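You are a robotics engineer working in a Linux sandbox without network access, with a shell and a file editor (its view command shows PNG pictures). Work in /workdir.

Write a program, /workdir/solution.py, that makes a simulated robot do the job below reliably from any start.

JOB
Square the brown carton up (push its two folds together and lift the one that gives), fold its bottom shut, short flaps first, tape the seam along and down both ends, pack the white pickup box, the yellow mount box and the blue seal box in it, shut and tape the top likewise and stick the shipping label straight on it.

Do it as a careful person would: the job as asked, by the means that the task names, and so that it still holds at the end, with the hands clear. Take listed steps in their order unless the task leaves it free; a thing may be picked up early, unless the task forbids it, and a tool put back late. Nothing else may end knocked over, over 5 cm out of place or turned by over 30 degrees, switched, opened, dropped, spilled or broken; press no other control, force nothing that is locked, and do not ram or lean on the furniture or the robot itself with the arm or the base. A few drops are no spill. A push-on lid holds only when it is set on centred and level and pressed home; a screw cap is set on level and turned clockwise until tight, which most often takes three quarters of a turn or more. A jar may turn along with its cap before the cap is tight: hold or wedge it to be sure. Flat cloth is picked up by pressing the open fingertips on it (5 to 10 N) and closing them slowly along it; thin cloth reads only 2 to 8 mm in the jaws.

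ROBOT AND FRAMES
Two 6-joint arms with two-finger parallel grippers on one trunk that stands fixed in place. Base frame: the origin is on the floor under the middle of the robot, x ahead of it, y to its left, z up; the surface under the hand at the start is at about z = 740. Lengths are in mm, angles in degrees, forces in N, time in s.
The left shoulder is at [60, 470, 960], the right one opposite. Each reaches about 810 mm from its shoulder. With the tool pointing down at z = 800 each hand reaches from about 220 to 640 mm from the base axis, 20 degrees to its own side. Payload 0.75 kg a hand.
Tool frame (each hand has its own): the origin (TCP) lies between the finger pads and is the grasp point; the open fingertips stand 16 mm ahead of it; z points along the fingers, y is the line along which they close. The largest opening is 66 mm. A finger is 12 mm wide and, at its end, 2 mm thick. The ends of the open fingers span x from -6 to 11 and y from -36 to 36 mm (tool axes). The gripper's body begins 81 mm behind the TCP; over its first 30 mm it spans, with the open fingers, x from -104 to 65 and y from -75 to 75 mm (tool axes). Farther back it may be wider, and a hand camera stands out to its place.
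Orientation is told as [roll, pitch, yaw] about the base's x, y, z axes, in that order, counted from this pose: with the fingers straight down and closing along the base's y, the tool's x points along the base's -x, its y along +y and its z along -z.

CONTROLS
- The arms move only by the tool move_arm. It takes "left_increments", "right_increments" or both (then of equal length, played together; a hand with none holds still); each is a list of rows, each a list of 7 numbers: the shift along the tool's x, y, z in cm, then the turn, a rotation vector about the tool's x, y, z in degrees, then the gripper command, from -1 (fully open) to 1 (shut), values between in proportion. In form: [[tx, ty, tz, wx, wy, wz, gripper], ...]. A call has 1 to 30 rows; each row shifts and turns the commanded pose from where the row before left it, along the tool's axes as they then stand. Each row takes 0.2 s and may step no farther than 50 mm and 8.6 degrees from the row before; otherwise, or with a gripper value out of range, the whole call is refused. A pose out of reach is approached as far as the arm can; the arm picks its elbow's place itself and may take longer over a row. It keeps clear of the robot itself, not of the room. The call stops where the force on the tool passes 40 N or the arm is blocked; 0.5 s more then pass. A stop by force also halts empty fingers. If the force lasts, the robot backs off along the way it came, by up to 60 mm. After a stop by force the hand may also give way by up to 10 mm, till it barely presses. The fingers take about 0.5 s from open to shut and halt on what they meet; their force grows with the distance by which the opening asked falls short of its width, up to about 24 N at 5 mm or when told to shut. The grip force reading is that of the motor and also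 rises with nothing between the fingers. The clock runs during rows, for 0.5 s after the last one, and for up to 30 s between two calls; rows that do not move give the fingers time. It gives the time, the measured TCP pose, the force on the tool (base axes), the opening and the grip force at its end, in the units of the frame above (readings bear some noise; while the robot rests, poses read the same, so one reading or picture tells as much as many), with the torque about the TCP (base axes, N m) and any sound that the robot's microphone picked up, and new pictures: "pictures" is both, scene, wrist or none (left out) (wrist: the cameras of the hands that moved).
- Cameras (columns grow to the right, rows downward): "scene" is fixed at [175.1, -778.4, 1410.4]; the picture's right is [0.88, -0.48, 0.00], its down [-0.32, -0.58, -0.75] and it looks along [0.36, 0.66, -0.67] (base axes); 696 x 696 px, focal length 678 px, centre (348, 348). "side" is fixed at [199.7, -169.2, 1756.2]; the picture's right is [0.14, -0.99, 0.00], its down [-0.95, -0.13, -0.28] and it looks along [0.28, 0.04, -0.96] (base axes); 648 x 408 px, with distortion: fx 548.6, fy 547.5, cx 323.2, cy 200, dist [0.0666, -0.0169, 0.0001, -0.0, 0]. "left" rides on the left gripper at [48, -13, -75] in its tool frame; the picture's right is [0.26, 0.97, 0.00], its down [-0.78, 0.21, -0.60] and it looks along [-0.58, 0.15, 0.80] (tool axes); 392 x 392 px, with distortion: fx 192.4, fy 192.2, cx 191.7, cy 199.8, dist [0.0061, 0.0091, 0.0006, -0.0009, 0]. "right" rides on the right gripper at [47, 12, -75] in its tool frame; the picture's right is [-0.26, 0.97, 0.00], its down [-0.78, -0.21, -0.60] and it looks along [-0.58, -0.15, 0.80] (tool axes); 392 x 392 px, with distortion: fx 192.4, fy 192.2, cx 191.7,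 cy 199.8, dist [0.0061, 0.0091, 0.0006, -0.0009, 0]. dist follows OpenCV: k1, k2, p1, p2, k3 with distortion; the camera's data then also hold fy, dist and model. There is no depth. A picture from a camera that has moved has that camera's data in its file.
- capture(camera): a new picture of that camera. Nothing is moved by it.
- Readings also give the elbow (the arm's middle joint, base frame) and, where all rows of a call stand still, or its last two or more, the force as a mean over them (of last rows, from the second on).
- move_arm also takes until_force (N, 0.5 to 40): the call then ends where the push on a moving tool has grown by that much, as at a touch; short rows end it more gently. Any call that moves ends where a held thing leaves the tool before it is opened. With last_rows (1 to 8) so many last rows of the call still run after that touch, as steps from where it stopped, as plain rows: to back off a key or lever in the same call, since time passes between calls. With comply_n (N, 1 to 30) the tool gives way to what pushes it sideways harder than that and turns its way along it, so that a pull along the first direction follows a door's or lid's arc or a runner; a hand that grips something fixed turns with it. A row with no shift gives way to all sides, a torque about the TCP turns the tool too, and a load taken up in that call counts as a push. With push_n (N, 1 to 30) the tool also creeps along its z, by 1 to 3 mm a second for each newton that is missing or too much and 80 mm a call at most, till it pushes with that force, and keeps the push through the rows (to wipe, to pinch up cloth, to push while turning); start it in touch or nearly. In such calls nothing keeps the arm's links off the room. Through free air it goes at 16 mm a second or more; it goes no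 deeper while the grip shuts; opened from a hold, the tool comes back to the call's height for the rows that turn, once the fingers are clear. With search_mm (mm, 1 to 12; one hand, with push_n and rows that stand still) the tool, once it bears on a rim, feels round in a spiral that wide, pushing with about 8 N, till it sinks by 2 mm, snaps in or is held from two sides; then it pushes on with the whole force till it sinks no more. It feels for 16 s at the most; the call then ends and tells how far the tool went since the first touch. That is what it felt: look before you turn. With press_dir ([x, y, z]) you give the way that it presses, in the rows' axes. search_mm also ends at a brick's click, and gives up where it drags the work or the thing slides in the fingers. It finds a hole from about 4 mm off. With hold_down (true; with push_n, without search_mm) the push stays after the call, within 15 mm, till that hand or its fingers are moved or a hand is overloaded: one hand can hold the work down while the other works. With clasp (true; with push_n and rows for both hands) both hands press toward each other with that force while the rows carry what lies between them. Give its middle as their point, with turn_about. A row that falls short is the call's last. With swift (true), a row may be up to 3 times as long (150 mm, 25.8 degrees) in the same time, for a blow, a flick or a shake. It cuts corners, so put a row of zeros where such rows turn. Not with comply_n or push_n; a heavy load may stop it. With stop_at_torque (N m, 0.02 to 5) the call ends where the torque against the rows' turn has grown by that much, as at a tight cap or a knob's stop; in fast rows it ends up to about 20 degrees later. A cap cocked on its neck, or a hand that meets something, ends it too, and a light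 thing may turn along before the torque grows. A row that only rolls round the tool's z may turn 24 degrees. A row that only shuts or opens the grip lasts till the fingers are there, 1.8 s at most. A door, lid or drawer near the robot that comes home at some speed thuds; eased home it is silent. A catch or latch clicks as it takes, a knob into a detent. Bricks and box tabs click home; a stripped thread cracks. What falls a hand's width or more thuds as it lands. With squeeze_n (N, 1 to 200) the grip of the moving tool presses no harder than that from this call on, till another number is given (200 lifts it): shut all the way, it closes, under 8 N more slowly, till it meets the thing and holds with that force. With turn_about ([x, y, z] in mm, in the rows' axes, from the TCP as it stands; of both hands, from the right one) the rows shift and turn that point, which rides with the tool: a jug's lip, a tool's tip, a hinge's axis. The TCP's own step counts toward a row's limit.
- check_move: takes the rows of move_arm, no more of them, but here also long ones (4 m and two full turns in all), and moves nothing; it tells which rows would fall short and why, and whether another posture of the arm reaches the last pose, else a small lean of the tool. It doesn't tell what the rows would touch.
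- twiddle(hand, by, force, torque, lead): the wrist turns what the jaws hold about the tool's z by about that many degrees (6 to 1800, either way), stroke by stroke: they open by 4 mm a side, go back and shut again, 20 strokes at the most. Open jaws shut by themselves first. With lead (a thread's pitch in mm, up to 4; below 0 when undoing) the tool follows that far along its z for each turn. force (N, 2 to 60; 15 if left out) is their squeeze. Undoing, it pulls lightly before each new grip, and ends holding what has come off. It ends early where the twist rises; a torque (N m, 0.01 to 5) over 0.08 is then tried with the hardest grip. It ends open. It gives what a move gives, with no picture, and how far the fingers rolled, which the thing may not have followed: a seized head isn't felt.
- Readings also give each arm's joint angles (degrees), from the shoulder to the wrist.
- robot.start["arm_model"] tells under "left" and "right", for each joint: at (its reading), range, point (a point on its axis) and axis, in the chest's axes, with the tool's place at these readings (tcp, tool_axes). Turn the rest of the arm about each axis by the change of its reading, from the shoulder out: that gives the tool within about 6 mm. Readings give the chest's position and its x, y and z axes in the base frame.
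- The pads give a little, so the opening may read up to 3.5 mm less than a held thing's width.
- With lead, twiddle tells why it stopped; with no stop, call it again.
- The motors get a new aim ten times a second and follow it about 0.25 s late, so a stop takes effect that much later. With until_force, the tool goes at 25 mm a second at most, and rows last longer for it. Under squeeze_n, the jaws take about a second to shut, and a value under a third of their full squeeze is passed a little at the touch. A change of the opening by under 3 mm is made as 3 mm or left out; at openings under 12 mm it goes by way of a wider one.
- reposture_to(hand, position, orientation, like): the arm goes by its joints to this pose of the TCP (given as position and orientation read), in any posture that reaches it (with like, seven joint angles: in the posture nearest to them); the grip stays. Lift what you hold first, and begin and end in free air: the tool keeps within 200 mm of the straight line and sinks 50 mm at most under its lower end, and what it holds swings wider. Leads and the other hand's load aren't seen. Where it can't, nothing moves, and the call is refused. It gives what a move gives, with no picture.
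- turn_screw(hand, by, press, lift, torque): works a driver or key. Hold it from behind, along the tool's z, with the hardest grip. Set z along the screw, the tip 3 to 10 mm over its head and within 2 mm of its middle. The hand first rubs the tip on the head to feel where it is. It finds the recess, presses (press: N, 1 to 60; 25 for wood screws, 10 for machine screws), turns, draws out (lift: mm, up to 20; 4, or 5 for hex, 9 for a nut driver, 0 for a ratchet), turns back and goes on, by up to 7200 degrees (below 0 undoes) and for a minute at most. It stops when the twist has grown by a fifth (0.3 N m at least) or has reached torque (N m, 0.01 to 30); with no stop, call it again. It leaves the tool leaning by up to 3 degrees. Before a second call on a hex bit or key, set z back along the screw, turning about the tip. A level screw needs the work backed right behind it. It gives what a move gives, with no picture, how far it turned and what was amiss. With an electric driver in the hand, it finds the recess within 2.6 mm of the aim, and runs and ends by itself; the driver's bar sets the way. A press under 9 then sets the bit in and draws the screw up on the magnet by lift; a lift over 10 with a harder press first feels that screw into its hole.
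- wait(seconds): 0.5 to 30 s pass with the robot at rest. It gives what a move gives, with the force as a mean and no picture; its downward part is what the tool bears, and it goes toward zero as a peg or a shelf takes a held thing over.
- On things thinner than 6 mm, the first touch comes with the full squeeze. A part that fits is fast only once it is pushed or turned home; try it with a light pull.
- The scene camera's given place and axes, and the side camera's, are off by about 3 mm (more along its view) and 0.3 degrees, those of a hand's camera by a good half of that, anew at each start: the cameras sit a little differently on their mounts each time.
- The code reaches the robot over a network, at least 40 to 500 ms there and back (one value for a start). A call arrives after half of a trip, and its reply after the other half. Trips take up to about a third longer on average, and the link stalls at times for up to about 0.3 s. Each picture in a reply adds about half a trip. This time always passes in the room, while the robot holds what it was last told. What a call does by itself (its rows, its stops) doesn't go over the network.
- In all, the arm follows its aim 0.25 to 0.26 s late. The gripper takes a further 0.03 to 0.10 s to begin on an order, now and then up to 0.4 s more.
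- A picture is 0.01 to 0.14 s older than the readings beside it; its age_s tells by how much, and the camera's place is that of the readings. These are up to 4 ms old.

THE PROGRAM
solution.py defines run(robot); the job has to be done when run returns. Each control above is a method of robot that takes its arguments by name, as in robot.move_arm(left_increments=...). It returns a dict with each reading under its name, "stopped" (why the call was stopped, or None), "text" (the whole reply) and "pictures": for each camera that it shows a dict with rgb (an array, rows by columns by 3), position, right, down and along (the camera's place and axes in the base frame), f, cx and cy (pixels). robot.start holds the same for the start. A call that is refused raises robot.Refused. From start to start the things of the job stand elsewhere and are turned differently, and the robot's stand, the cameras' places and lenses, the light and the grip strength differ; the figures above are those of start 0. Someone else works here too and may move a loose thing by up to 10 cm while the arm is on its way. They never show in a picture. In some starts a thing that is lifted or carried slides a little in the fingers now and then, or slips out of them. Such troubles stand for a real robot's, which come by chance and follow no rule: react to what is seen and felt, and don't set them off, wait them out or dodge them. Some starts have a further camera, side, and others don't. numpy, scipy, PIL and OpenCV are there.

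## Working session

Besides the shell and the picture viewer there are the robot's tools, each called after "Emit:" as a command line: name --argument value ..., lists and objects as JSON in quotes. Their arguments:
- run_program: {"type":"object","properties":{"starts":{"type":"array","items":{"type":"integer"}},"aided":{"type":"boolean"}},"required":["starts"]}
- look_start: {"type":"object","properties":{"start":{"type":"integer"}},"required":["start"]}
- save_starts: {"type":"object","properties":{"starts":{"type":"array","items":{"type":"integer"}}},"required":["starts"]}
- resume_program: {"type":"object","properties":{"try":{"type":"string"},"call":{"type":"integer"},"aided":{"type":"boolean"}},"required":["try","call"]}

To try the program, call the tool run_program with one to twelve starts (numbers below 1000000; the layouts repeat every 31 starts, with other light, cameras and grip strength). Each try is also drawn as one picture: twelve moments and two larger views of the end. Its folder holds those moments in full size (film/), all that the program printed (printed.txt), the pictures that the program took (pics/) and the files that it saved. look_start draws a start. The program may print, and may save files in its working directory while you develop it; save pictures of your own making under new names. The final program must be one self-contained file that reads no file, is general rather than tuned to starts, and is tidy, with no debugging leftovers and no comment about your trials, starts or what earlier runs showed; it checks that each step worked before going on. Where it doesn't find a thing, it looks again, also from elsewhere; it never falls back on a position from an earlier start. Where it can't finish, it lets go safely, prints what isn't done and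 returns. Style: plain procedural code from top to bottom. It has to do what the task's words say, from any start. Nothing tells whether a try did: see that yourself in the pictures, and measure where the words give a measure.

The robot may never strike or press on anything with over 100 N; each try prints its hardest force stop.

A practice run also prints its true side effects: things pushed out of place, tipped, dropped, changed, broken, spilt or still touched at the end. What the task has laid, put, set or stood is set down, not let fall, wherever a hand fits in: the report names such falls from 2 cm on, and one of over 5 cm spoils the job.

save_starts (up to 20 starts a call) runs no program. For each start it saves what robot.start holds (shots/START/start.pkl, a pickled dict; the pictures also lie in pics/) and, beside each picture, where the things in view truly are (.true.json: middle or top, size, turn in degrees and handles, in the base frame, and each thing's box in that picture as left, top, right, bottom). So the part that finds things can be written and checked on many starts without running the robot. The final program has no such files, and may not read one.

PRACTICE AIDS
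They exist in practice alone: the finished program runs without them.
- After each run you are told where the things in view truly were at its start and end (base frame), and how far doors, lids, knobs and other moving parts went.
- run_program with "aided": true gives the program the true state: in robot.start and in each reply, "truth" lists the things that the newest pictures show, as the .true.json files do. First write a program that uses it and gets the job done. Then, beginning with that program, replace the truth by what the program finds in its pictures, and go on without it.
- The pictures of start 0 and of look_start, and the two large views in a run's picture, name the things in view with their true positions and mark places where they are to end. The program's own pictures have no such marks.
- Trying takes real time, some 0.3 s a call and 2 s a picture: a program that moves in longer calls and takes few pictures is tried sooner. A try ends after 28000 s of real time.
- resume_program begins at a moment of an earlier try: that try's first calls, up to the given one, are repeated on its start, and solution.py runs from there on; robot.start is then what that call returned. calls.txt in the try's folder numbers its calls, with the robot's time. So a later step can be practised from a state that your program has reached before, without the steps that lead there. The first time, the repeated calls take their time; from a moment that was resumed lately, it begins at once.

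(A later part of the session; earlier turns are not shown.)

Emit:
run_program --starts '[1,3,4,5,7,8,9,11,12,21]' --aided true

```text
start 1: the program ran to its end; ended at 2489 s after 1295 calls; force stops 0; side effects: none; picture: runs/086_start1/film.png
truly, at the start (base frame, mm): brown carton middle [434.0, -104.0, 742.0], turned -70.0 degrees; white pickup box middle [380.0, -488.0, 757.0], turned -118.0 degrees; brown carton inside top [392.0, -119.0, 818.0], turned -70.0 degrees; yellow mount box middle [325.0, 210.0, 760.0], turned 48.0 degrees; blue seal box middle [310.0, 308.0, 755.0], turned -84.0 degrees; shipping label middle [520.0, -428.0, 815.0], turned -123.0 degrees; label feeder middle [541.0, -442.0, 777.0], turned -123.0 degrees; brown carton left wall middle [422.0, -71.0, 748.0], turned to 2.0 degrees (shut 90.0, open 0.0); brown carton right bottom flap middle [416.0, -306.0, 744.0], turned to -0.0 degrees (shut 90.0, open 0.0); brown carton back bottom flap middle [401.0, -275.0, 751.0], turned to 0.0 degrees (shut 90.0, open 0.0); brown carton left bottom flap middle [342.0, -99.0, 748.0], turned to 0.0 degrees (shut 90.0, open 0.0); brown carton back wall middle [484.0, -245.0, 751.0], turned to 178.0 degrees (shut 90.0, open 0.0); brown carton left top flap middle [502.0, -42.0, 748.0], turned to 0.0 degrees (shut 90.0, open 0.0); red tape gun middle [475.0, 234.0, 769.0], turned -98.0 degrees; brown carton front bottom flap middle [350.0, -134.0, 742.0], turned to 0.0 degrees (shut 90.0, open 0.0); brown carton back top flap middle [568.0, -215.0, 751.0], turned to 0.0 degrees (shut 90.0, open 0.0)
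truly, at the end (base frame, mm): brown carton middle [463.0, -65.0, 792.0], turned -95.0 degrees; white pickup box middle [353.0, -94.0, 764.0], turned 86.0 degrees; brown carton inside top [386.0, -58.0, 748.0], turned -95.0 degrees; yellow mount box middle [419.0, -112.0, 767.0], turned 87.0 degrees; blue seal box middle [398.0, 1.0, 762.0], turned 176.0 degrees; shipping label middle [371.0, -61.0, 845.0], turned -5.0 degrees; label feeder middle [541.0, -442.0, 777.0], turned -123.0 degrees
truly, parts that move: brown carton left wall turns from 90 (shut) to 0 (open) degrees: 2 at the start, 2 to 135 on the way, 87.4 at the end; brown carton right bottom flap turns from 90 (shut) to 0 (open) degrees: -0 at the start, -0.5 to 102.6 on the way, 89.8 at the end; brown carton back bottom flap turns from 90 (shut) to 0 (open) degrees: 0 at the start, 0 to 90.3 on the way, 90 at the end; brown carton left bottom flap turns from 90 (shut) to 0 (open) degrees: 0 at the start, -0.3 to 102.3 on the way, 89.7 at the end; brown carton back wall turns from 90 (shut) to 0 (open) degrees: 178 at the start, 45 to 178 on the way, 92.6 at the end; brown carton left top flap turns from 90 (shut) to 0 (open) degrees: 0 at the start, -0.3 to 99.9 on the way, 90 at the end; brown carton front bottom flap turns from 90 (shut) to 0 (open) degrees: 0 at the start, -3.3 to 90.3 on the way, 90 at the end; brown carton back top flap turns from 90 (shut) to 0 (open) degrees: 0 at the start, -33 to 90.3 on the way, 90.3 at the end

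start 3: the program ran to its end; ended at 2143 s after 1176 calls; force stops 4, the hardest at 41 N; side effects: pack gun is still touched; picture: runs/086_start3/film.png
truly, at the start (base frame, mm): white pickup box middle [340.0, -482.0, 757.0], turned 82.0 degrees; brown carton inside top [356.0, -34.0, 818.0], turned -97.0 degrees; yellow mount box middle [386.0, 313.0, 760.0], turned -56.0 degrees; blue seal box middle [302.0, 142.0, 755.0], turned 148.0 degrees; shipping label middle [460.0, -442.0, 815.0], turned -90.0 degrees; brown carton left bottom flap middle [320.0, 6.0, 748.0], turned to 0.0 degrees (shut 90.0, open 0.0); brown carton left wall middle [404.0, -4.0, 748.0], turned to 2.0 degrees (shut 90.0, open 0.0); brown carton front bottom flap middle [312.0, -28.0, 742.0], turned to 0.0 degrees (shut 90.0, open 0.0); brown carton left top flap middle [489.0, -15.0, 748.0], turned to 0.0 degrees (shut 90.0, open 0.0); brown carton back wall middle [382.0, -188.0, 751.0], turned to 178.0 degrees (shut 90.0, open 0.0); brown carton right wall middle [377.0, -223.0, 744.0], turned to 2.0 degrees (shut 90.0, open 0.0); brown carton back bottom flap middle [293.0, -177.0, 751.0], turned to 0.0 degrees (shut 90.0, open 0.0); brown carton front top flap middle [488.0, -50.0, 742.0], turned to 0.0 degrees (shut 90.0, open 0.0); brown carton right bottom flap middle [293.0, -213.0, 744.0], turned to -0.0 degrees (shut 90.0, open 0.0); brown carton back top flap middle [470.0, -199.0, 751.0], turned to 0.0 degrees (shut 90.0, open 0.0); brown carton right top flap middle [462.0, -233.0, 744.0], turned to -0.0 degrees (shut 90.0, open 0.0)
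truly, at the end (base frame, mm): brown carton middle [572.0, 80.0, 792.0], turned -137.0 degrees; white pickup box middle [466.0, 132.0, 764.0], turned -136.0 degrees; brown carton inside top [520.0, 137.0, 748.0], turned -137.0 degrees; yellow mount box middle [505.0, 75.0, 767.0], turned 44.0 degrees; blue seal box middle [560.0, 173.0, 762.0], turned 44.0 degrees; shipping label middle [460.0, -442.0, 815.0], turned -90.0 degrees; red tape gun middle [580.0, 344.0, 817.0], turned -58.0 degrees; brown carton left wall middle [600.0, 211.0, 792.0], turned to 87.4 degrees (shut 90.0, open 0.0); brown carton left bottom flap middle [573.0, 183.0, 745.0], turned to 89.7 degrees (shut 90.0, open 0.0); brown carton left top flap middle [573.0, 183.0, 839.0], turned to 89.9 degrees (shut 90.0, open 0.0); brown carton back wall middle [463.0, 189.0, 792.0], turned to 92.6 degrees (shut 90.0, open 0.0); brown carton back bottom flap middle [489.0, 161.0, 742.0], turned to 90.0 degrees (shut 90.0, open 0.0); brown carton back top flap middle [489.0, 161.0, 843.0], turned to 90.2 degrees (shut 90.0, open 0.0); brown carton front bottom flap middle [546.0, 108.0, 742.0], turned to 90.0 degrees (shut 90.0, open 0.0); brown carton front top flap middle [546.0, 108.0, 843.0], turned to 90.2 degrees (shut 90.0, open 0.0); brown carton right top flap middle [463.0, 86.0, 839.0], turned to 89.9 degrees (shut 90.0, open 0.0)
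truly, parts that move: brown carton left bottom flap turns from 90 (shut) to 0 (open) degrees: 0 at the start, 0 to 100.5 on the way, 89.7 at the end; brown carton left wall turns from 90 (shut) to 0 (open) degrees: 2 at the start, 2 to 135 on the way, 87.4 at the end; brown carton front bottom flap turns from 90 (shut) to 0 (open) degrees: 0 at the start, -3.8 to 90.3 on the way, 90 at the end; brown carton left top flap turns from 90 (shut) to 0 (open) degrees: 0 at the start, -0.8 to 100 on the way, 89.9 at the end; brown carton back wall turns from 90 (shut) to 0 (open) degrees: 178 at the start, 45 to 178 on the way, 92.6 at the end; brown carton right wall turns from 90 (shut) to 0 (open) degrees: 2 at the start, 2 to 135 on the way, 87.4 at the end; brown carton back bottom flap turns from 90 (shut) to 0 (open) degrees: 0 at the start, 0 to 90.3 on the way, 90 at the end; brown carton front top flap turns from 90 (shut) to 0 (open) degrees: 0 at the start, -38.3 to 90.3 on the way, 90.2 at the end

start 4: the program ran to its end; ended at 2534 s after 1100 calls; force stops 0; side effects: none; picture: runs/086_start4/film.png
truly, at the start (base frame, mm): white pickup box middle [287.0, -346.0, 757.0], turned -19.0 degrees; brown carton inside top [435.0, -28.0, 818.0], turned -112.0 degrees; yellow mount box middle [249.0, 361.0, 760.0], turned -107.0 degrees; blue seal box middle [251.0, 14.0, 755.0], turned -152.0 degrees; shipping label middle [444.0, -408.0, 815.0], turned -91.0 degrees; brown carton back bottom flap middle [338.0, -151.0, 751.0], turned to 0.0 degrees (shut 90.0, open 0.0); brown carton right bottom flap middle [329.0, -185.0, 744.0], turned to -0.0 degrees (shut 90.0, open 0.0); brown carton back wall middle [421.0, -184.0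, 751.0], turned to 178.0 degrees (shut 90.0, open 0.0); brown carton right wall middle [408.0, -217.0, 744.0], turned to 2.0 degrees (shut 90.0, open 0.0); brown carton left bottom flap middle [410.0, 19.0, 748.0], turned to 0.0 degrees (shut 90.0, open 0.0); brown carton front bottom flap middle [393.0, -12.0, 742.0], turned to 0.0 degrees (shut 90.0, open 0.0); brown carton back top flap middle [503.0, -217.0, 751.0], turned to 0.0 degrees (shut 90.0, open 0.0); brown carton right top flap middle [487.0, -248.0, 744.0], turned to -0.0 degrees (shut 90.0, open 0.0); brown carton left wall middle [489.0, -12.0, 748.0], turned to 2.0 degrees (shut 90.0, open 0.0); red tape gun middle [394.0, 294.0, 769.0], turned -89.0 degrees; label feeder middle [470.0, -408.0, 777.0], turned -91.0 degrees
truly, at the end (base frame, mm): brown carton middle [458.0, 5.0, 792.0], turned -92.0 degrees; white pickup box middle [347.0, -38.0, 764.0], turned 87.0 degrees; yellow mount box middle [413.0, -43.0, 767.0], turned -89.0 degrees; blue seal box middle [385.0, 65.0, 762.0], turned 88.0 degrees; shipping label middle [382.0, 1.0, 845.0], turned -2.0 degrees; label feeder middle [470.0, -408.0, 777.0], turned -92.0 degrees; red tape gun middle [394.0, 294.0, 769.0], turned -89.0 degrees
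truly, parts that move: brown carton back bottom flap turns from 90 (shut) to 0 (open) degrees: 0 at the start, 0 to 90.3 on the way, 90 at the end; brown carton right bottom flap turns from 90 (shut) to 0 (open) degrees: -0 at the start, -0.2 to 103.9 on the way, 89.7 at the end; brown carton back wall turns from 90 (shut) to 0 (open) degrees: 178 at the start, 45 to 178 on the way, 91.5 at the end; brown carton right wall turns from 90 (shut) to 0 (open) degrees: 2 at the start, 2 to 135 on the way, 88.5 at the end; brown carton left bottom flap turns from 90 (shut) to 0 (open) degrees: 0 at the start, -0.1 to 105.4 on the way, 89.7 at the end; brown carton front bottom flap turns from 90 (shut) to 0 (open) degrees: 0 at the start, -3.3 to 90.4 on the way, 90 at the end; brown carton back top flap turns from 90 (shut) to 0 (open) degrees: 0 at the start, -31.8 to 90.3 on the way, 90.3 at the end; brown carton right top flap turns from 90 (shut) to 0 (open) degrees: -0 at the start, -1 to 101.3 on the way, 90 at the end

start 5: the program ran to its end; ended at 3161 s after 1552 calls; force stops 0; side effects: none; picture: runs/086_start5/film.png
truly, at the start (base frame, mm): white pickup box middle [364.0, -401.0, 757.0], turned 100.0 degrees; brown carton inside top [415.0, -75.0, 818.0], turned -90.0 degrees; yellow mount box middle [383.0, 258.0, 760.0], turned -71.0 degrees; blue seal box middle [341.0, 111.0, 755.0], turned -126.0 degrees; shipping label middle [490.0, -450.0, 815.0], turned -90.0 degrees; brown carton left bottom flap middle [375.0, -40.0, 748.0], turned to 0.0 degrees (shut 90.0, open 0.0); brown carton back bottom flap middle [371.0, -225.0, 751.0], turned to 0.0 degrees (shut 90.0, open 0.0); brown carton front bottom flap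 middle [371.0, -75.0, 742.0], turned to 0.0 degrees (shut 90.0, open 0.0); brown carton right bottom flap middle [375.0, -260.0, 744.0], turned to -0.0 degrees (shut 90.0, open 0.0); brown carton left wall middle [460.0, -40.0, 748.0], turned to 2.0 degrees (shut 90.0, open 0.0); brown carton back wall middle [460.0, -225.0, 751.0], turned to 178.0 degrees (shut 90.0, open 0.0); brown carton right wall middle [460.0, -260.0, 744.0], turned to 2.0 degrees (shut 90.0, open 0.0); red tape gun middle [524.0, 231.0, 769.0], turned -80.0 degrees; brown carton left top flap middle [545.0, -40.0, 748.0], turned to 0.0 degrees (shut 90.0, open 0.0); brown carton back top flap middle [549.0, -225.0, 751.0], turned to 0.0 degrees (shut 90.0, open 0.0); brown carton right top flap middle [545.0, -260.0, 744.0], turned to -0.0 degrees (shut 90.0, open 0.0)
truly, at the end (base frame, mm): brown carton middle [456.0, 1.0, 792.0], turned -92.0 degrees; white pickup box middle [343.0, -40.0, 764.0], turned 89.0 degrees; yellow mount box middle [408.0, -49.0, 767.0], turned 88.0 degrees; blue seal box middle [380.0, 57.0, 762.0], turned -91.0 degrees; shipping label middle [380.0, -4.0, 846.0], turned -2.0 degrees; label feeder middle [516.0, -450.0, 777.0], turned -90.0 degrees
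truly, parts that move: brown carton left bottom flap turns from 90 (shut) to 0 (open) degrees: 0 at the start, -0.5 to 101.9 on the way, 89.7 at the end; brown carton back bottom flap turns from 90 (shut) to 0 (open) degrees: 0 at the start, 0 to 90.3 on the way, 90 at the end; brown carton front bottom flap turns from 90 (shut) to 0 (open) degrees: 0 at the start, -3.9 to 90.3 on the way, 90 at the end; brown carton right bottom flap turns from 90 (shut) to 0 (open) degrees: -0 at the start, -0.2 to 100.2 on the way, 89.7 at the end; brown carton left wall turns from 90 (shut) to 0 (open) degrees: 2 at the start, 2 to 135 on the way, 87.4 at the end; brown carton back wall turns from 90 (shut) to 0 (open) degrees: 178 at the start, 45 to 178 on the way, 92.6 at the end; brown carton right wall turns from 90 (shut) to 0 (open) degrees: 2 at the start, 2 to 135 on the way, 87.4 at the end; brown carton left top flap turns from 90 (shut) to 0 (open) degrees: 0 at the start, -0.3 to 99.9 on the way, 89.7 at the end

start 7: the program ran to its end; ended at 3115 s after 1581 calls; force stops 1, the hardest at 40 N; side effects: none; picture: runs/086_start7/film.png
truly, at the start (base frame, mm): white pickup box middle [398.0, -383.0, 757.0], turned 113.0 degrees; brown carton inside top [415.0, 75.0, 818.0], turned -90.0 degrees; yellow mount box middle [371.0, 434.0, 760.0], turned 31.0 degrees; blue seal box middle [345.0, 225.0, 755.0], turned -74.0 degrees; shipping label middle [490.0, -300.0, 815.0], turned -90.0 degrees; brown carton back bottom flap middle [371.0, -75.0, 751.0], turned to 0.0 degrees (shut 90.0, open 0.0); brown carton right bottom flap middle [375.0, -110.0, 744.0], turned to -0.0 degrees (shut 90.0, open 0.0); brown carton back wall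 middle [460.0, -75.0, 751.0], turned to 178.0 degrees (shut 90.0, open 0.0); brown carton right wall middle [460.0, -110.0, 744.0], turned to 2.0 degrees (shut 90.0, open 0.0); brown carton left bottom flap middle [375.0, 110.0, 748.0], turned to 0.0 degrees (shut 90.0, open 0.0); brown carton left wall middle [460.0, 110.0, 748.0], turned to 2.0 degrees (shut 90.0, open 0.0); brown carton front bottom flap middle [371.0, 75.0, 742.0], turned to 0.0 degrees (shut 90.0, open 0.0); brown carton back top flap middle [549.0, -75.0, 751.0], turned to 0.0 degrees (shut 90.0, open 0.0); brown carton right top flap middle [545.0, -110.0, 744.0], turned to -0.0 degrees (shut 90.0, open 0.0); brown carton left top flap middle [545.0, 110.0, 748.0], turned to 0.0 degrees (shut 90.0, open 0.0); red tape gun middle [524.0, 381.0, 769.0], turned -80.0 degrees
truly, at the end (base frame, mm): brown carton middle [630.0, 99.0, 792.0], turned -144.0 degrees; white pickup box middle [524.0, 164.0, 764.0], turned -143.0 degrees; brown carton inside top [585.0, 162.0, 748.0], turned -144.0 degrees; yellow mount box middle [561.0, 101.0, 767.0], turned -145.0 degrees; blue seal box middle [626.0, 191.0, 762.0], turned -52.0 degrees; shipping label middle [490.0, -300.0, 815.0], turned -90.0 degrees; brown carton right top flap middle [522.0, 118.0, 840.0], turned to 88.8 degrees (shut 90.0, open 0.0); brown carton back top flap middle [552.0, 195.0, 866.0], turned to 52.8 degrees (shut 90.0, open 0.0); brown carton right wall middle [492.0, 94.0, 792.0], turned to 87.4 degrees (shut 90.0, open 0.0); brown carton front top flap middle [612.0, 124.0, 866.0], turned to 52.8 degrees (shut 90.0, open 0.0); brown carton back wall middle [534.0, 220.0, 792.0], turned to 92.6 degrees (shut 90.0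, open 0.0); brown carton left top flap middle [643.0, 202.0, 840.0], turned to 88.8 degrees (shut 90.0, open 0.0); brown carton back bottom flap middle [557.0, 189.0, 742.0], turned to 90.0 degrees (shut 90.0, open 0.0)
truly, parts that move: brown carton back bottom flap turns from 90 (shut) to 0 (open) degrees: 0 at the start, 0 to 90.3 on the way, 90 at the end; brown carton right bottom flap turns from 90 (shut) to 0 (open) degrees: -0 at the start, -0 to 101.5 on the way, 89.7 at the end; brown carton back wall turns from 90 (shut) to 0 (open) degrees: 178 at the start, 45 to 178 on the way, 92.6 at the end; brown carton right wall turns from 90 (shut) to 0 (open) degrees: 2 at the start, 2 to 135 on the way, 87.4 at the end; brown carton left bottom flap turns from 90 (shut) to 0 (open) degrees: 0 at the start, -0.1 to 103.8 on the way, 89.7 at the end; brown carton left wall turns from 90 (shut) to 0 (open) degrees: 2 at the start, 2 to 135 on the way, 87.4 at the end; brown carton front bottom flap turns from 90 (shut) to 0 (open) degrees: 0 at the start, -3.5 to 90.3 on the way, 90 at the end; brown carton back top flap turns from 90 (shut) to 0 (open) degrees: 0 at the start, -35.9 to 90.3 on the way, 52.8 at the end

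start 8: the program ran to its end; ended at 3421 s after 1484 calls; force stops 0; side effects: none; picture: runs/086_start8/film.png
truly, at the start (base frame, mm): brown carton middle [443.0, 37.0, 742.0], turned -80.0 degrees; white pickup box middle [434.0, -318.0, 757.0], turned -114.0 degrees; brown carton inside top [399.0, 29.0, 818.0], turned -80.0 degrees; yellow mount box middle [485.0, 354.0, 760.0], turned -49.0 degrees; blue seal box middle [413.0, 200.0, 755.0], turned -87.0 degrees; shipping label middle [607.0, -313.0, 815.0], turned -113.0 degrees; brown carton back bottom flap middle [381.0, -126.0, 751.0], turned to 0.0 degrees (shut 90.0, open 0.0); brown carton left bottom flap middle [354.0, 57.0, 748.0], turned to 0.0 degrees (shut 90.0, open 0.0); brown carton left wall middle [437.0, 72.0, 748.0], turned to 2.0 degrees (shut 90.0, open 0.0); brown carton back wall middle [468.0, -111.0, 751.0], turned to 178.0 degrees (shut 90.0, open 0.0); brown carton front bottom flap middle [356.0, 22.0, 742.0], turned to 0.0 degrees (shut 90.0, open 0.0); brown carton left top flap middle [521.0, 86.0, 748.0], turned to 0.0 degrees (shut 90.0, open 0.0); brown carton back top flap middle [556.0, -96.0, 751.0], turned to 0.0 degrees (shut 90.0, open 0.0); brown carton front top flap middle [531.0, 52.0, 742.0], turned to 0.0 degrees (shut 90.0, open 0.0)
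truly, at the end (base frame, mm): brown carton middle [496.0, 32.0, 792.0], turned -92.0 degrees; white pickup box middle [387.0, -2.0, 764.0], turned 88.0 degrees; brown carton inside top [419.0, 35.0, 748.0], turned -92.0 degrees; yellow mount box middle [451.0, -14.0, 767.0], turned 90.0 degrees; blue seal box middle [424.0, 90.0, 762.0], turned 177.0 degrees; shipping label middle [415.0, 33.0, 845.0], turned -1.0 degrees
truly, parts that move: brown carton back bottom flap turns from 90 (shut) to 0 (open) degrees: 0 at the start, -0.2 to 90.3 on the way, 90 at the end; brown carton left bottom flap turns from 90 (shut) to 0 (open) degrees: 0 at the start, 0 to 102.8 on the way, 89.7 at the end; brown carton left wall turns from 90 (shut) to 0 (open) degrees: 2 at the start, 2 to 135 on the way, 87.4 at the end; brown carton back wall turns from 90 (shut) to 0 (open) degrees: 178 at the start, 45 to 178 on the way, 92.6 at the end; brown carton front bottom flap turns from 90 (shut) to 0 (open) degrees: 0 at the start, -3.8 to 90.3 on the way, 90 at the end; brown carton left top flap turns from 90 (shut) to 0 (open) degrees: 0 at the start, -0.3 to 99.9 on the way, 90 at the end; brown carton back top flap turns from 90 (shut) to 0 (open) degrees: 0 at the start, -33.7 to 90.3 on the way, 90.3 at the end; brown carton front top flap turns from 90 (shut) to 0 (open) degrees: 0 at the start, -39.4 to 90.3 on the way, 90.2 at the end

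start 9: the program ran to its end; ended at 2892 s after 1586 calls; force stops 0; side effects: none; picture: runs/086_start9/film.png
truly, at the start (base frame, mm): brown carton middle [402.0, -1.0, 742.0], turned -88.0 degrees; white pickup box middle [359.0, -340.0, 757.0], turned -74.0 degrees; brown carton inside top [358.0, -3.0, 818.0], turned -88.0 degrees; yellow mount box middle [294.0, 331.0, 760.0], turned 106.0 degrees; blue seal box middle [379.0, 214.0, 755.0], turned -120.0 degrees; shipping label middle [485.0, -380.0, 815.0], turned -99.0 degrees; brown carton left bottom flap middle [316.0, 30.0, 748.0], turned to 0.0 degrees (shut 90.0, open 0.0); brown carton left wall middle [401.0, 34.0, 748.0], turned to 2.0 degrees (shut 90.0, open 0.0); brown carton front bottom flap middle [313.0, -5.0, 742.0], turned to 0.0 degrees (shut 90.0, open 0.0); brown carton back bottom flap middle [320.0, -155.0, 751.0], turned to 0.0 degrees (shut 90.0, open 0.0); brown carton left top flap middle [486.0, 37.0, 748.0], turned to 0.0 degrees (shut 90.0, open 0.0); brown carton back wall middle [408.0, -151.0, 751.0], turned to 178.0 degrees (shut 90.0, open 0.0); brown carton front top flap middle [491.0, 2.0, 742.0], turned to 0.0 degrees (shut 90.0, open 0.0); brown carton back top flap middle [497.0, -148.0, 751.0], turned to 0.0 degrees (shut 90.0, open 0.0); red tape gun middle [516.0, 339.0, 769.0], turned -82.0 degrees; leaflet middle [675.0, -55.0, 873.0], turned -94.0 degrees
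truly, at the end (base frame, mm): brown carton middle [458.0, 4.0, 792.0], turned -92.0 degrees; white pickup box middle [346.0, -30.0, 764.0], turned 88.0 degrees; brown carton inside top [381.0, 7.0, 748.0], turned -92.0 degrees; yellow mount box middle [416.0, -43.0, 767.0], turned -92.0 degrees; blue seal box middle [386.0, 64.0, 762.0], turned -92.0 degrees; shipping label middle [379.0, 2.0, 845.0], turned -2.0 degrees; label feeder middle [511.0, -384.0, 777.0], turned -99.0 degrees
truly, parts that move: brown carton left bottom flap turns from 90 (shut) to 0 (open) degrees: 0 at the start, -0.3 to 101.1 on the way, 89.7 at the end; brown carton left wall turns from 90 (shut) to 0 (open) degrees: 2 at the start, 2 to 135 on the way, 87.4 at the end; brown carton front bottom flap turns from 90 (shut) to 0 (open) degrees: 0 at the start, -4 to 90.3 on the way, 90 at the end; brown carton back bottom flap turns from 90 (shut) to 0 (open) degrees: 0 at the start, -0.5 to 90.3 on the way, 90 at the end; brown carton left top flap turns from 90 (shut) to 0 (open) degrees: 0 at the start, -0.8 to 100 on the way, 90 at the end; brown carton back wall turns from 90 (shut) to 0 (open) degrees: 178 at the start, 45 to 178 on the way, 92.6 at the end; brown carton front top flap turns from 90 (shut) to 0 (open) degrees: 0 at the start, -39.8 to 90.3 on the way, 90.2 at the end; brown carton back top flap turns from 90 (shut) to 0 (open) degrees: 0 at the start, -34.1 to 90.3 on the way, 90.3 at the end

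start 11: the program ran to its end; ended at 2352 s after 1175 calls; force stops 0; side effects: none; picture: runs/086_start11/film.png
truly, at the start (base frame, mm): brown carton middle [438.0, 26.0, 742.0], turned -88.0 degrees; white pickup box middle [414.0, -323.0, 757.0], turned -148.0 degrees; brown carton inside top [394.0, 25.0, 818.0], turned -88.0 degrees; yellow mount box middle [362.0, 305.0, 760.0], turned 116.0 degrees; blue seal box middle [354.0, 201.0, 755.0], turned -170.0 degrees; shipping label middle [575.0, -299.0, 815.0], turned -72.0 degrees; brown carton back bottom flap middle [354.0, -126.0, 751.0], turned to 0.0 degrees (shut 90.0, open 0.0); brown carton left bottom flap middle [353.0, 59.0, 748.0], turned to 0.0 degrees (shut 90.0, open 0.0); brown carton back wall middle [442.0, -123.0, 751.0], turned to 178.0 degrees (shut 90.0, open 0.0); brown carton front bottom flap middle [350.0, 24.0, 742.0], turned to 0.0 degrees (shut 90.0, open 0.0); brown carton left wall middle [438.0, 61.0, 748.0], turned to 2.0 degrees (shut 90.0, open 0.0); brown carton back top flap middle [531.0, -121.0, 751.0], turned to 0.0 degrees (shut 90.0, open 0.0); brown carton left top flap middle [522.0, 64.0, 748.0], turned to 0.0 degrees (shut 90.0, open 0.0); red tape gun middle [541.0, 344.0, 769.0], turned -75.0 degrees; brown carton front top flap middle [527.0, 29.0, 742.0], turned to 0.0 degrees (shut 90.0, open 0.0); label feeder middle [600.0, -291.0, 777.0], turned -72.0 degrees
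truly, at the end (base frame, mm): brown carton middle [457.0, 4.0, 792.0], turned -92.0 degrees; white pickup box middle [347.0, -39.0, 764.0], turned 89.0 degrees; brown carton inside top [380.0, 6.0, 748.0], turned -92.0 degrees; yellow mount box middle [414.0, -51.0, 767.0], turned -93.0 degrees; blue seal box middle [383.0, 61.0, 762.0], turned -92.0 degrees; shipping label middle [381.0, 0.0, 845.0], turned -1.0 degrees
truly, parts that move: brown carton back bottom flap turns from 90 (shut) to 0 (open) degrees: 0 at the start, -0.6 to 90.3 on the way, 90 at the end; brown carton left bottom flap turns from 90 (shut) to 0 (open) degrees: 0 at the start, -0.1 to 101.5 on the way, 89.7 at the end; brown carton back wall turns from 90 (shut) to 0 (open) degrees: 178 at the start, 45 to 178 on the way, 92.6 at the end; brown carton front bottom flap turns from 90 (shut) to 0 (open) degrees: 0 at the start, -3.7 to 90.3 on the way, 90 at the end; brown carton left wall turns from 90 (shut) to 0 (open) degrees: 2 at the start, 2 to 135 on the way, 87.4 at the end; brown carton back top flap turns from 90 (shut) to 0 (open) degrees: 0 at the start, -32.2 to 90.3 on the way, 90.3 at the end; brown carton left top flap turns from 90 (shut) to 0 (open) degrees: 0 at the start, -0.7 to 100.9 on the way, 90 at the end; brown carton front top flap turns from 90 (shut) to 0 (open) degrees: 0 at the start, -39.4 to 90.3 on the way, 90.3 at the end

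start 12: the program ran to its end; ended at 1910 s after 981 calls; force stops 0; side effects: none; picture: runs/086_start12/film.png
truly, at the start (base frame, mm): brown carton middle [417.0, 6.0, 742.0], turned -112.0 degrees; white pickup box middle [289.0, -322.0, 757.0], turned -85.0 degrees; brown carton inside top [375.0, 22.0, 818.0], turned -112.0 degrees; yellow mount box middle [343.0, 438.0, 760.0], turned 130.0 degrees; blue seal box middle [317.0, 235.0, 755.0], turned -102.0 degrees; shipping label middle [571.0, -317.0, 815.0], turned -68.0 degrees; brown carton left bottom flap middle [351.0, 70.0, 748.0], turned to 0.0 degrees (shut 90.0, open 0.0); brown carton left wall middle [430.0, 38.0, 748.0], turned to 2.0 degrees (shut 90.0, open 0.0); brown carton front bottom flap middle [334.0, 39.0, 742.0], turned to 0.0 degrees (shut 90.0, open 0.0); red tape gun middle [497.0, 347.0, 769.0], turned -84.0 degrees; brown carton back bottom flap middle [278.0, -101.0, 751.0], turned to 0.0 degrees (shut 90.0, open 0.0); brown carton left top flap middle [509.0, 7.0, 748.0], turned to 0.0 degrees (shut 90.0, open 0.0); brown carton back wall middle [361.0, -134.0, 751.0], turned to 178.0 degrees (shut 90.0, open 0.0); brown carton front top flap middle [499.0, -27.0, 742.0], turned to 0.0 degrees (shut 90.0, open 0.0); brown carton back top flap middle [443.0, -167.0, 751.0], turned to 0.0 degrees (shut 90.0, open 0.0); leaflet middle [773.0, 8.0, 873.0], turned -97.0 degrees
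truly, at the end (base frame, mm): brown carton middle [456.0, 5.0, 792.0], turned -92.0 degrees; white pickup box middle [346.0, -36.0, 764.0], turned 89.0 degrees; brown carton inside top [380.0, 8.0, 748.0], turned -92.0 degrees; yellow mount box middle [419.0, -48.0, 767.0], turned 89.0 degrees; blue seal box middle [386.0, 59.0, 762.0], turned 178.0 degrees; shipping label middle [379.0, 3.0, 845.0], turned -1.0 degrees
truly, parts that move: brown carton left bottom flap turns from 90 (shut) to 0 (open) degrees: 0 at the start, 0 to 105.5 on the way, 89.7 at the end; brown carton left wall turns from 90 (shut) to 0 (open) degrees: 2 at the start, 2 to 135 on the way, 87.4 at the end; brown carton front bottom flap turns from 90 (shut) to 0 (open) degrees: 0 at the start, -3.9 to 90.3 on the way, 90 at the end; brown carton back bottom flap turns from 90 (shut) to 0 (open) degrees: 0 at the start, 0 to 90.3 on the way, 90 at the end; brown carton left top flap turns from 90 (shut) to 0 (open) degrees: 0 at the start, -0.2 to 99.8 on the way, 90 at the end; brown carton back wall turns from 90 (shut) to 0 (open) degrees: 178 at the start, 45 to 178 on the way, 92.6 at the end; brown carton front top flap turns from 90 (shut) to 0 (open) degrees: 0 at the start, -38.7 to 90.3 on the way, 90.3 at the end; brown carton back top flap turns from 90 (shut) to 0 (open) degrees: 0 at the start, -31.9 to 90.3 on the way, 90.3 at the end

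start 21: the program ran to its end; ended at 1543 s after 963 calls; force stops 0; side effects: none; picture: runs/086_start21/film.png
truly, at the start (base frame, mm): brown carton middle [449.0, -217.0, 742.0], turned -179.0 degrees; white pickup box middle [295.0, -518.0, 757.0], turned -58.0 degrees; brown carton inside top [448.0, -173.0, 818.0], turned -179.0 degrees; yellow mount box middle [284.0, 25.0, 760.0], turned 2.0 degrees; blue seal box middle [277.0, 211.0, 755.0], turned 98.0 degrees; shipping label middle [390.0, -450.0, 815.0], turned -90.0 degrees; brown carton back bottom flap middle [297.0, -132.0, 751.0], turned to 0.0 degrees (shut 90.0, open 0.0); brown carton right bottom flap middle [262.0, -137.0, 744.0], turned to -0.0 degrees (shut 90.0, open 0.0); brown carton back wall middle [299.0, -221.0, 751.0], turned to 178.0 degrees (shut 90.0, open 0.0); brown carton front bottom flap middle [447.0, -129.0, 742.0], turned to 0.0 degrees (shut 90.0, open 0.0); brown carton back top flap middle [301.0, -310.0, 751.0], turned to 0.0 degrees (shut 90.0, open 0.0); label feeder middle [416.0, -450.0, 777.0], turned -90.0 degrees; brown carton left bottom flap middle [482.0, -132.0, 748.0], turned to 0.0 degrees (shut 90.0, open 0.0); red tape gun middle [424.0, 231.0, 769.0], turned -80.0 degrees; brown carton front top flap middle [451.0, -306.0, 742.0], turned to 0.0 degrees (shut 90.0, open 0.0); brown carton left wall middle [484.0, -217.0, 748.0], turned to 2.0 degrees (shut 90.0, open 0.0)
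truly, at the end (base frame, mm): brown carton middle [451.0, 2.0, 792.0], turned -92.0 degrees; white pickup box middle [339.0, -36.0, 764.0], turned -92.0 degrees; yellow mount box middle [229.0, 293.0, 760.0], turned -86.0 degrees; blue seal box middle [277.0, 211.0, 755.0], turned 98.0 degrees; shipping label middle [390.0, -450.0, 815.0], turned -90.0 degrees; brown carton left wall middle [378.0, 114.0, 792.0], turned to 87.5 degrees (shut 90.0, open 0.0); brown carton left top flap middle [378.0, 114.0, 877.0], turned to -0.9 degrees (shut 90.0, open 0.0); brown carton left bottom flap middle [378.0, 76.0, 746.0], turned to 89.9 degrees (shut 90.0, open 0.0); brown carton back wall middle [297.0, 2.0, 792.0], turned to 92.5 degrees (shut 90.0, open 0.0); brown carton back top flap middle [288.0, 2.0, 880.0], turned to -14.1 degrees (shut 90.0, open 0.0); brown carton back bottom flap middle [335.0, 0.0, 742.0], turned to 90.2 degrees (shut 90.0, open 0.0); red tape gun middle [553.0, 343.0, 769.0], turned -67.0 degrees; brown carton front bottom flap middle [413.0, 4.0, 742.0], turned to 90.2 degrees (shut 90.0, open 0.0); brown carton front top flap middle [462.0, 2.0, 879.0], turned to -17.7 degrees (shut 90.0, open 0.0); brown carton right bottom flap middle [370.0, -72.0, 746.0], turned to 89.9 degrees (shut 90.0, open 0.0); label feeder middle [416.0, -450.0, 777.0], turned -90.0 degrees
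truly, parts that move: brown carton back bottom flap turns from 90 (shut) to 0 (open) degrees: 0 at the start, 0 to 90.3 on the way, 90.2 at the end; brown carton right bottom flap turns from 90 (shut) to 0 (open) degrees: -0 at the start, -1.8 to 103.3 on the way, 89.9 at the end; brown carton back wall turns from 90 (shut) to 0 (open) degrees: 178 at the start, 45 to 178 on the way, 92.5 at the end; brown carton front bottom flap turns from 90 (shut) to 0 (open) degrees: 0 at the start, -3.8 to 90.3 on the way, 90.2 at the end; brown carton back top flap turns from 90 (shut) to 0 (open) degrees: 0 at the start, -33.4 to 4 on the way, -14.1 at the end; brown carton left bottom flap turns from 90 (shut) to 0 (open) degrees: 0 at the start, -1.1 to 103.6 on the way, 89.9 at the end; brown carton front top flap turns from 90 (shut) to 0 (open) degrees: 0 at the start, -40.6 to 11.5 on the way, -17.7 at the end; brown carton left wall turns from 90 (shut) to 0 (open) degrees: 2 at the start, 2 to 135 on the way, 87.5 at the end
```

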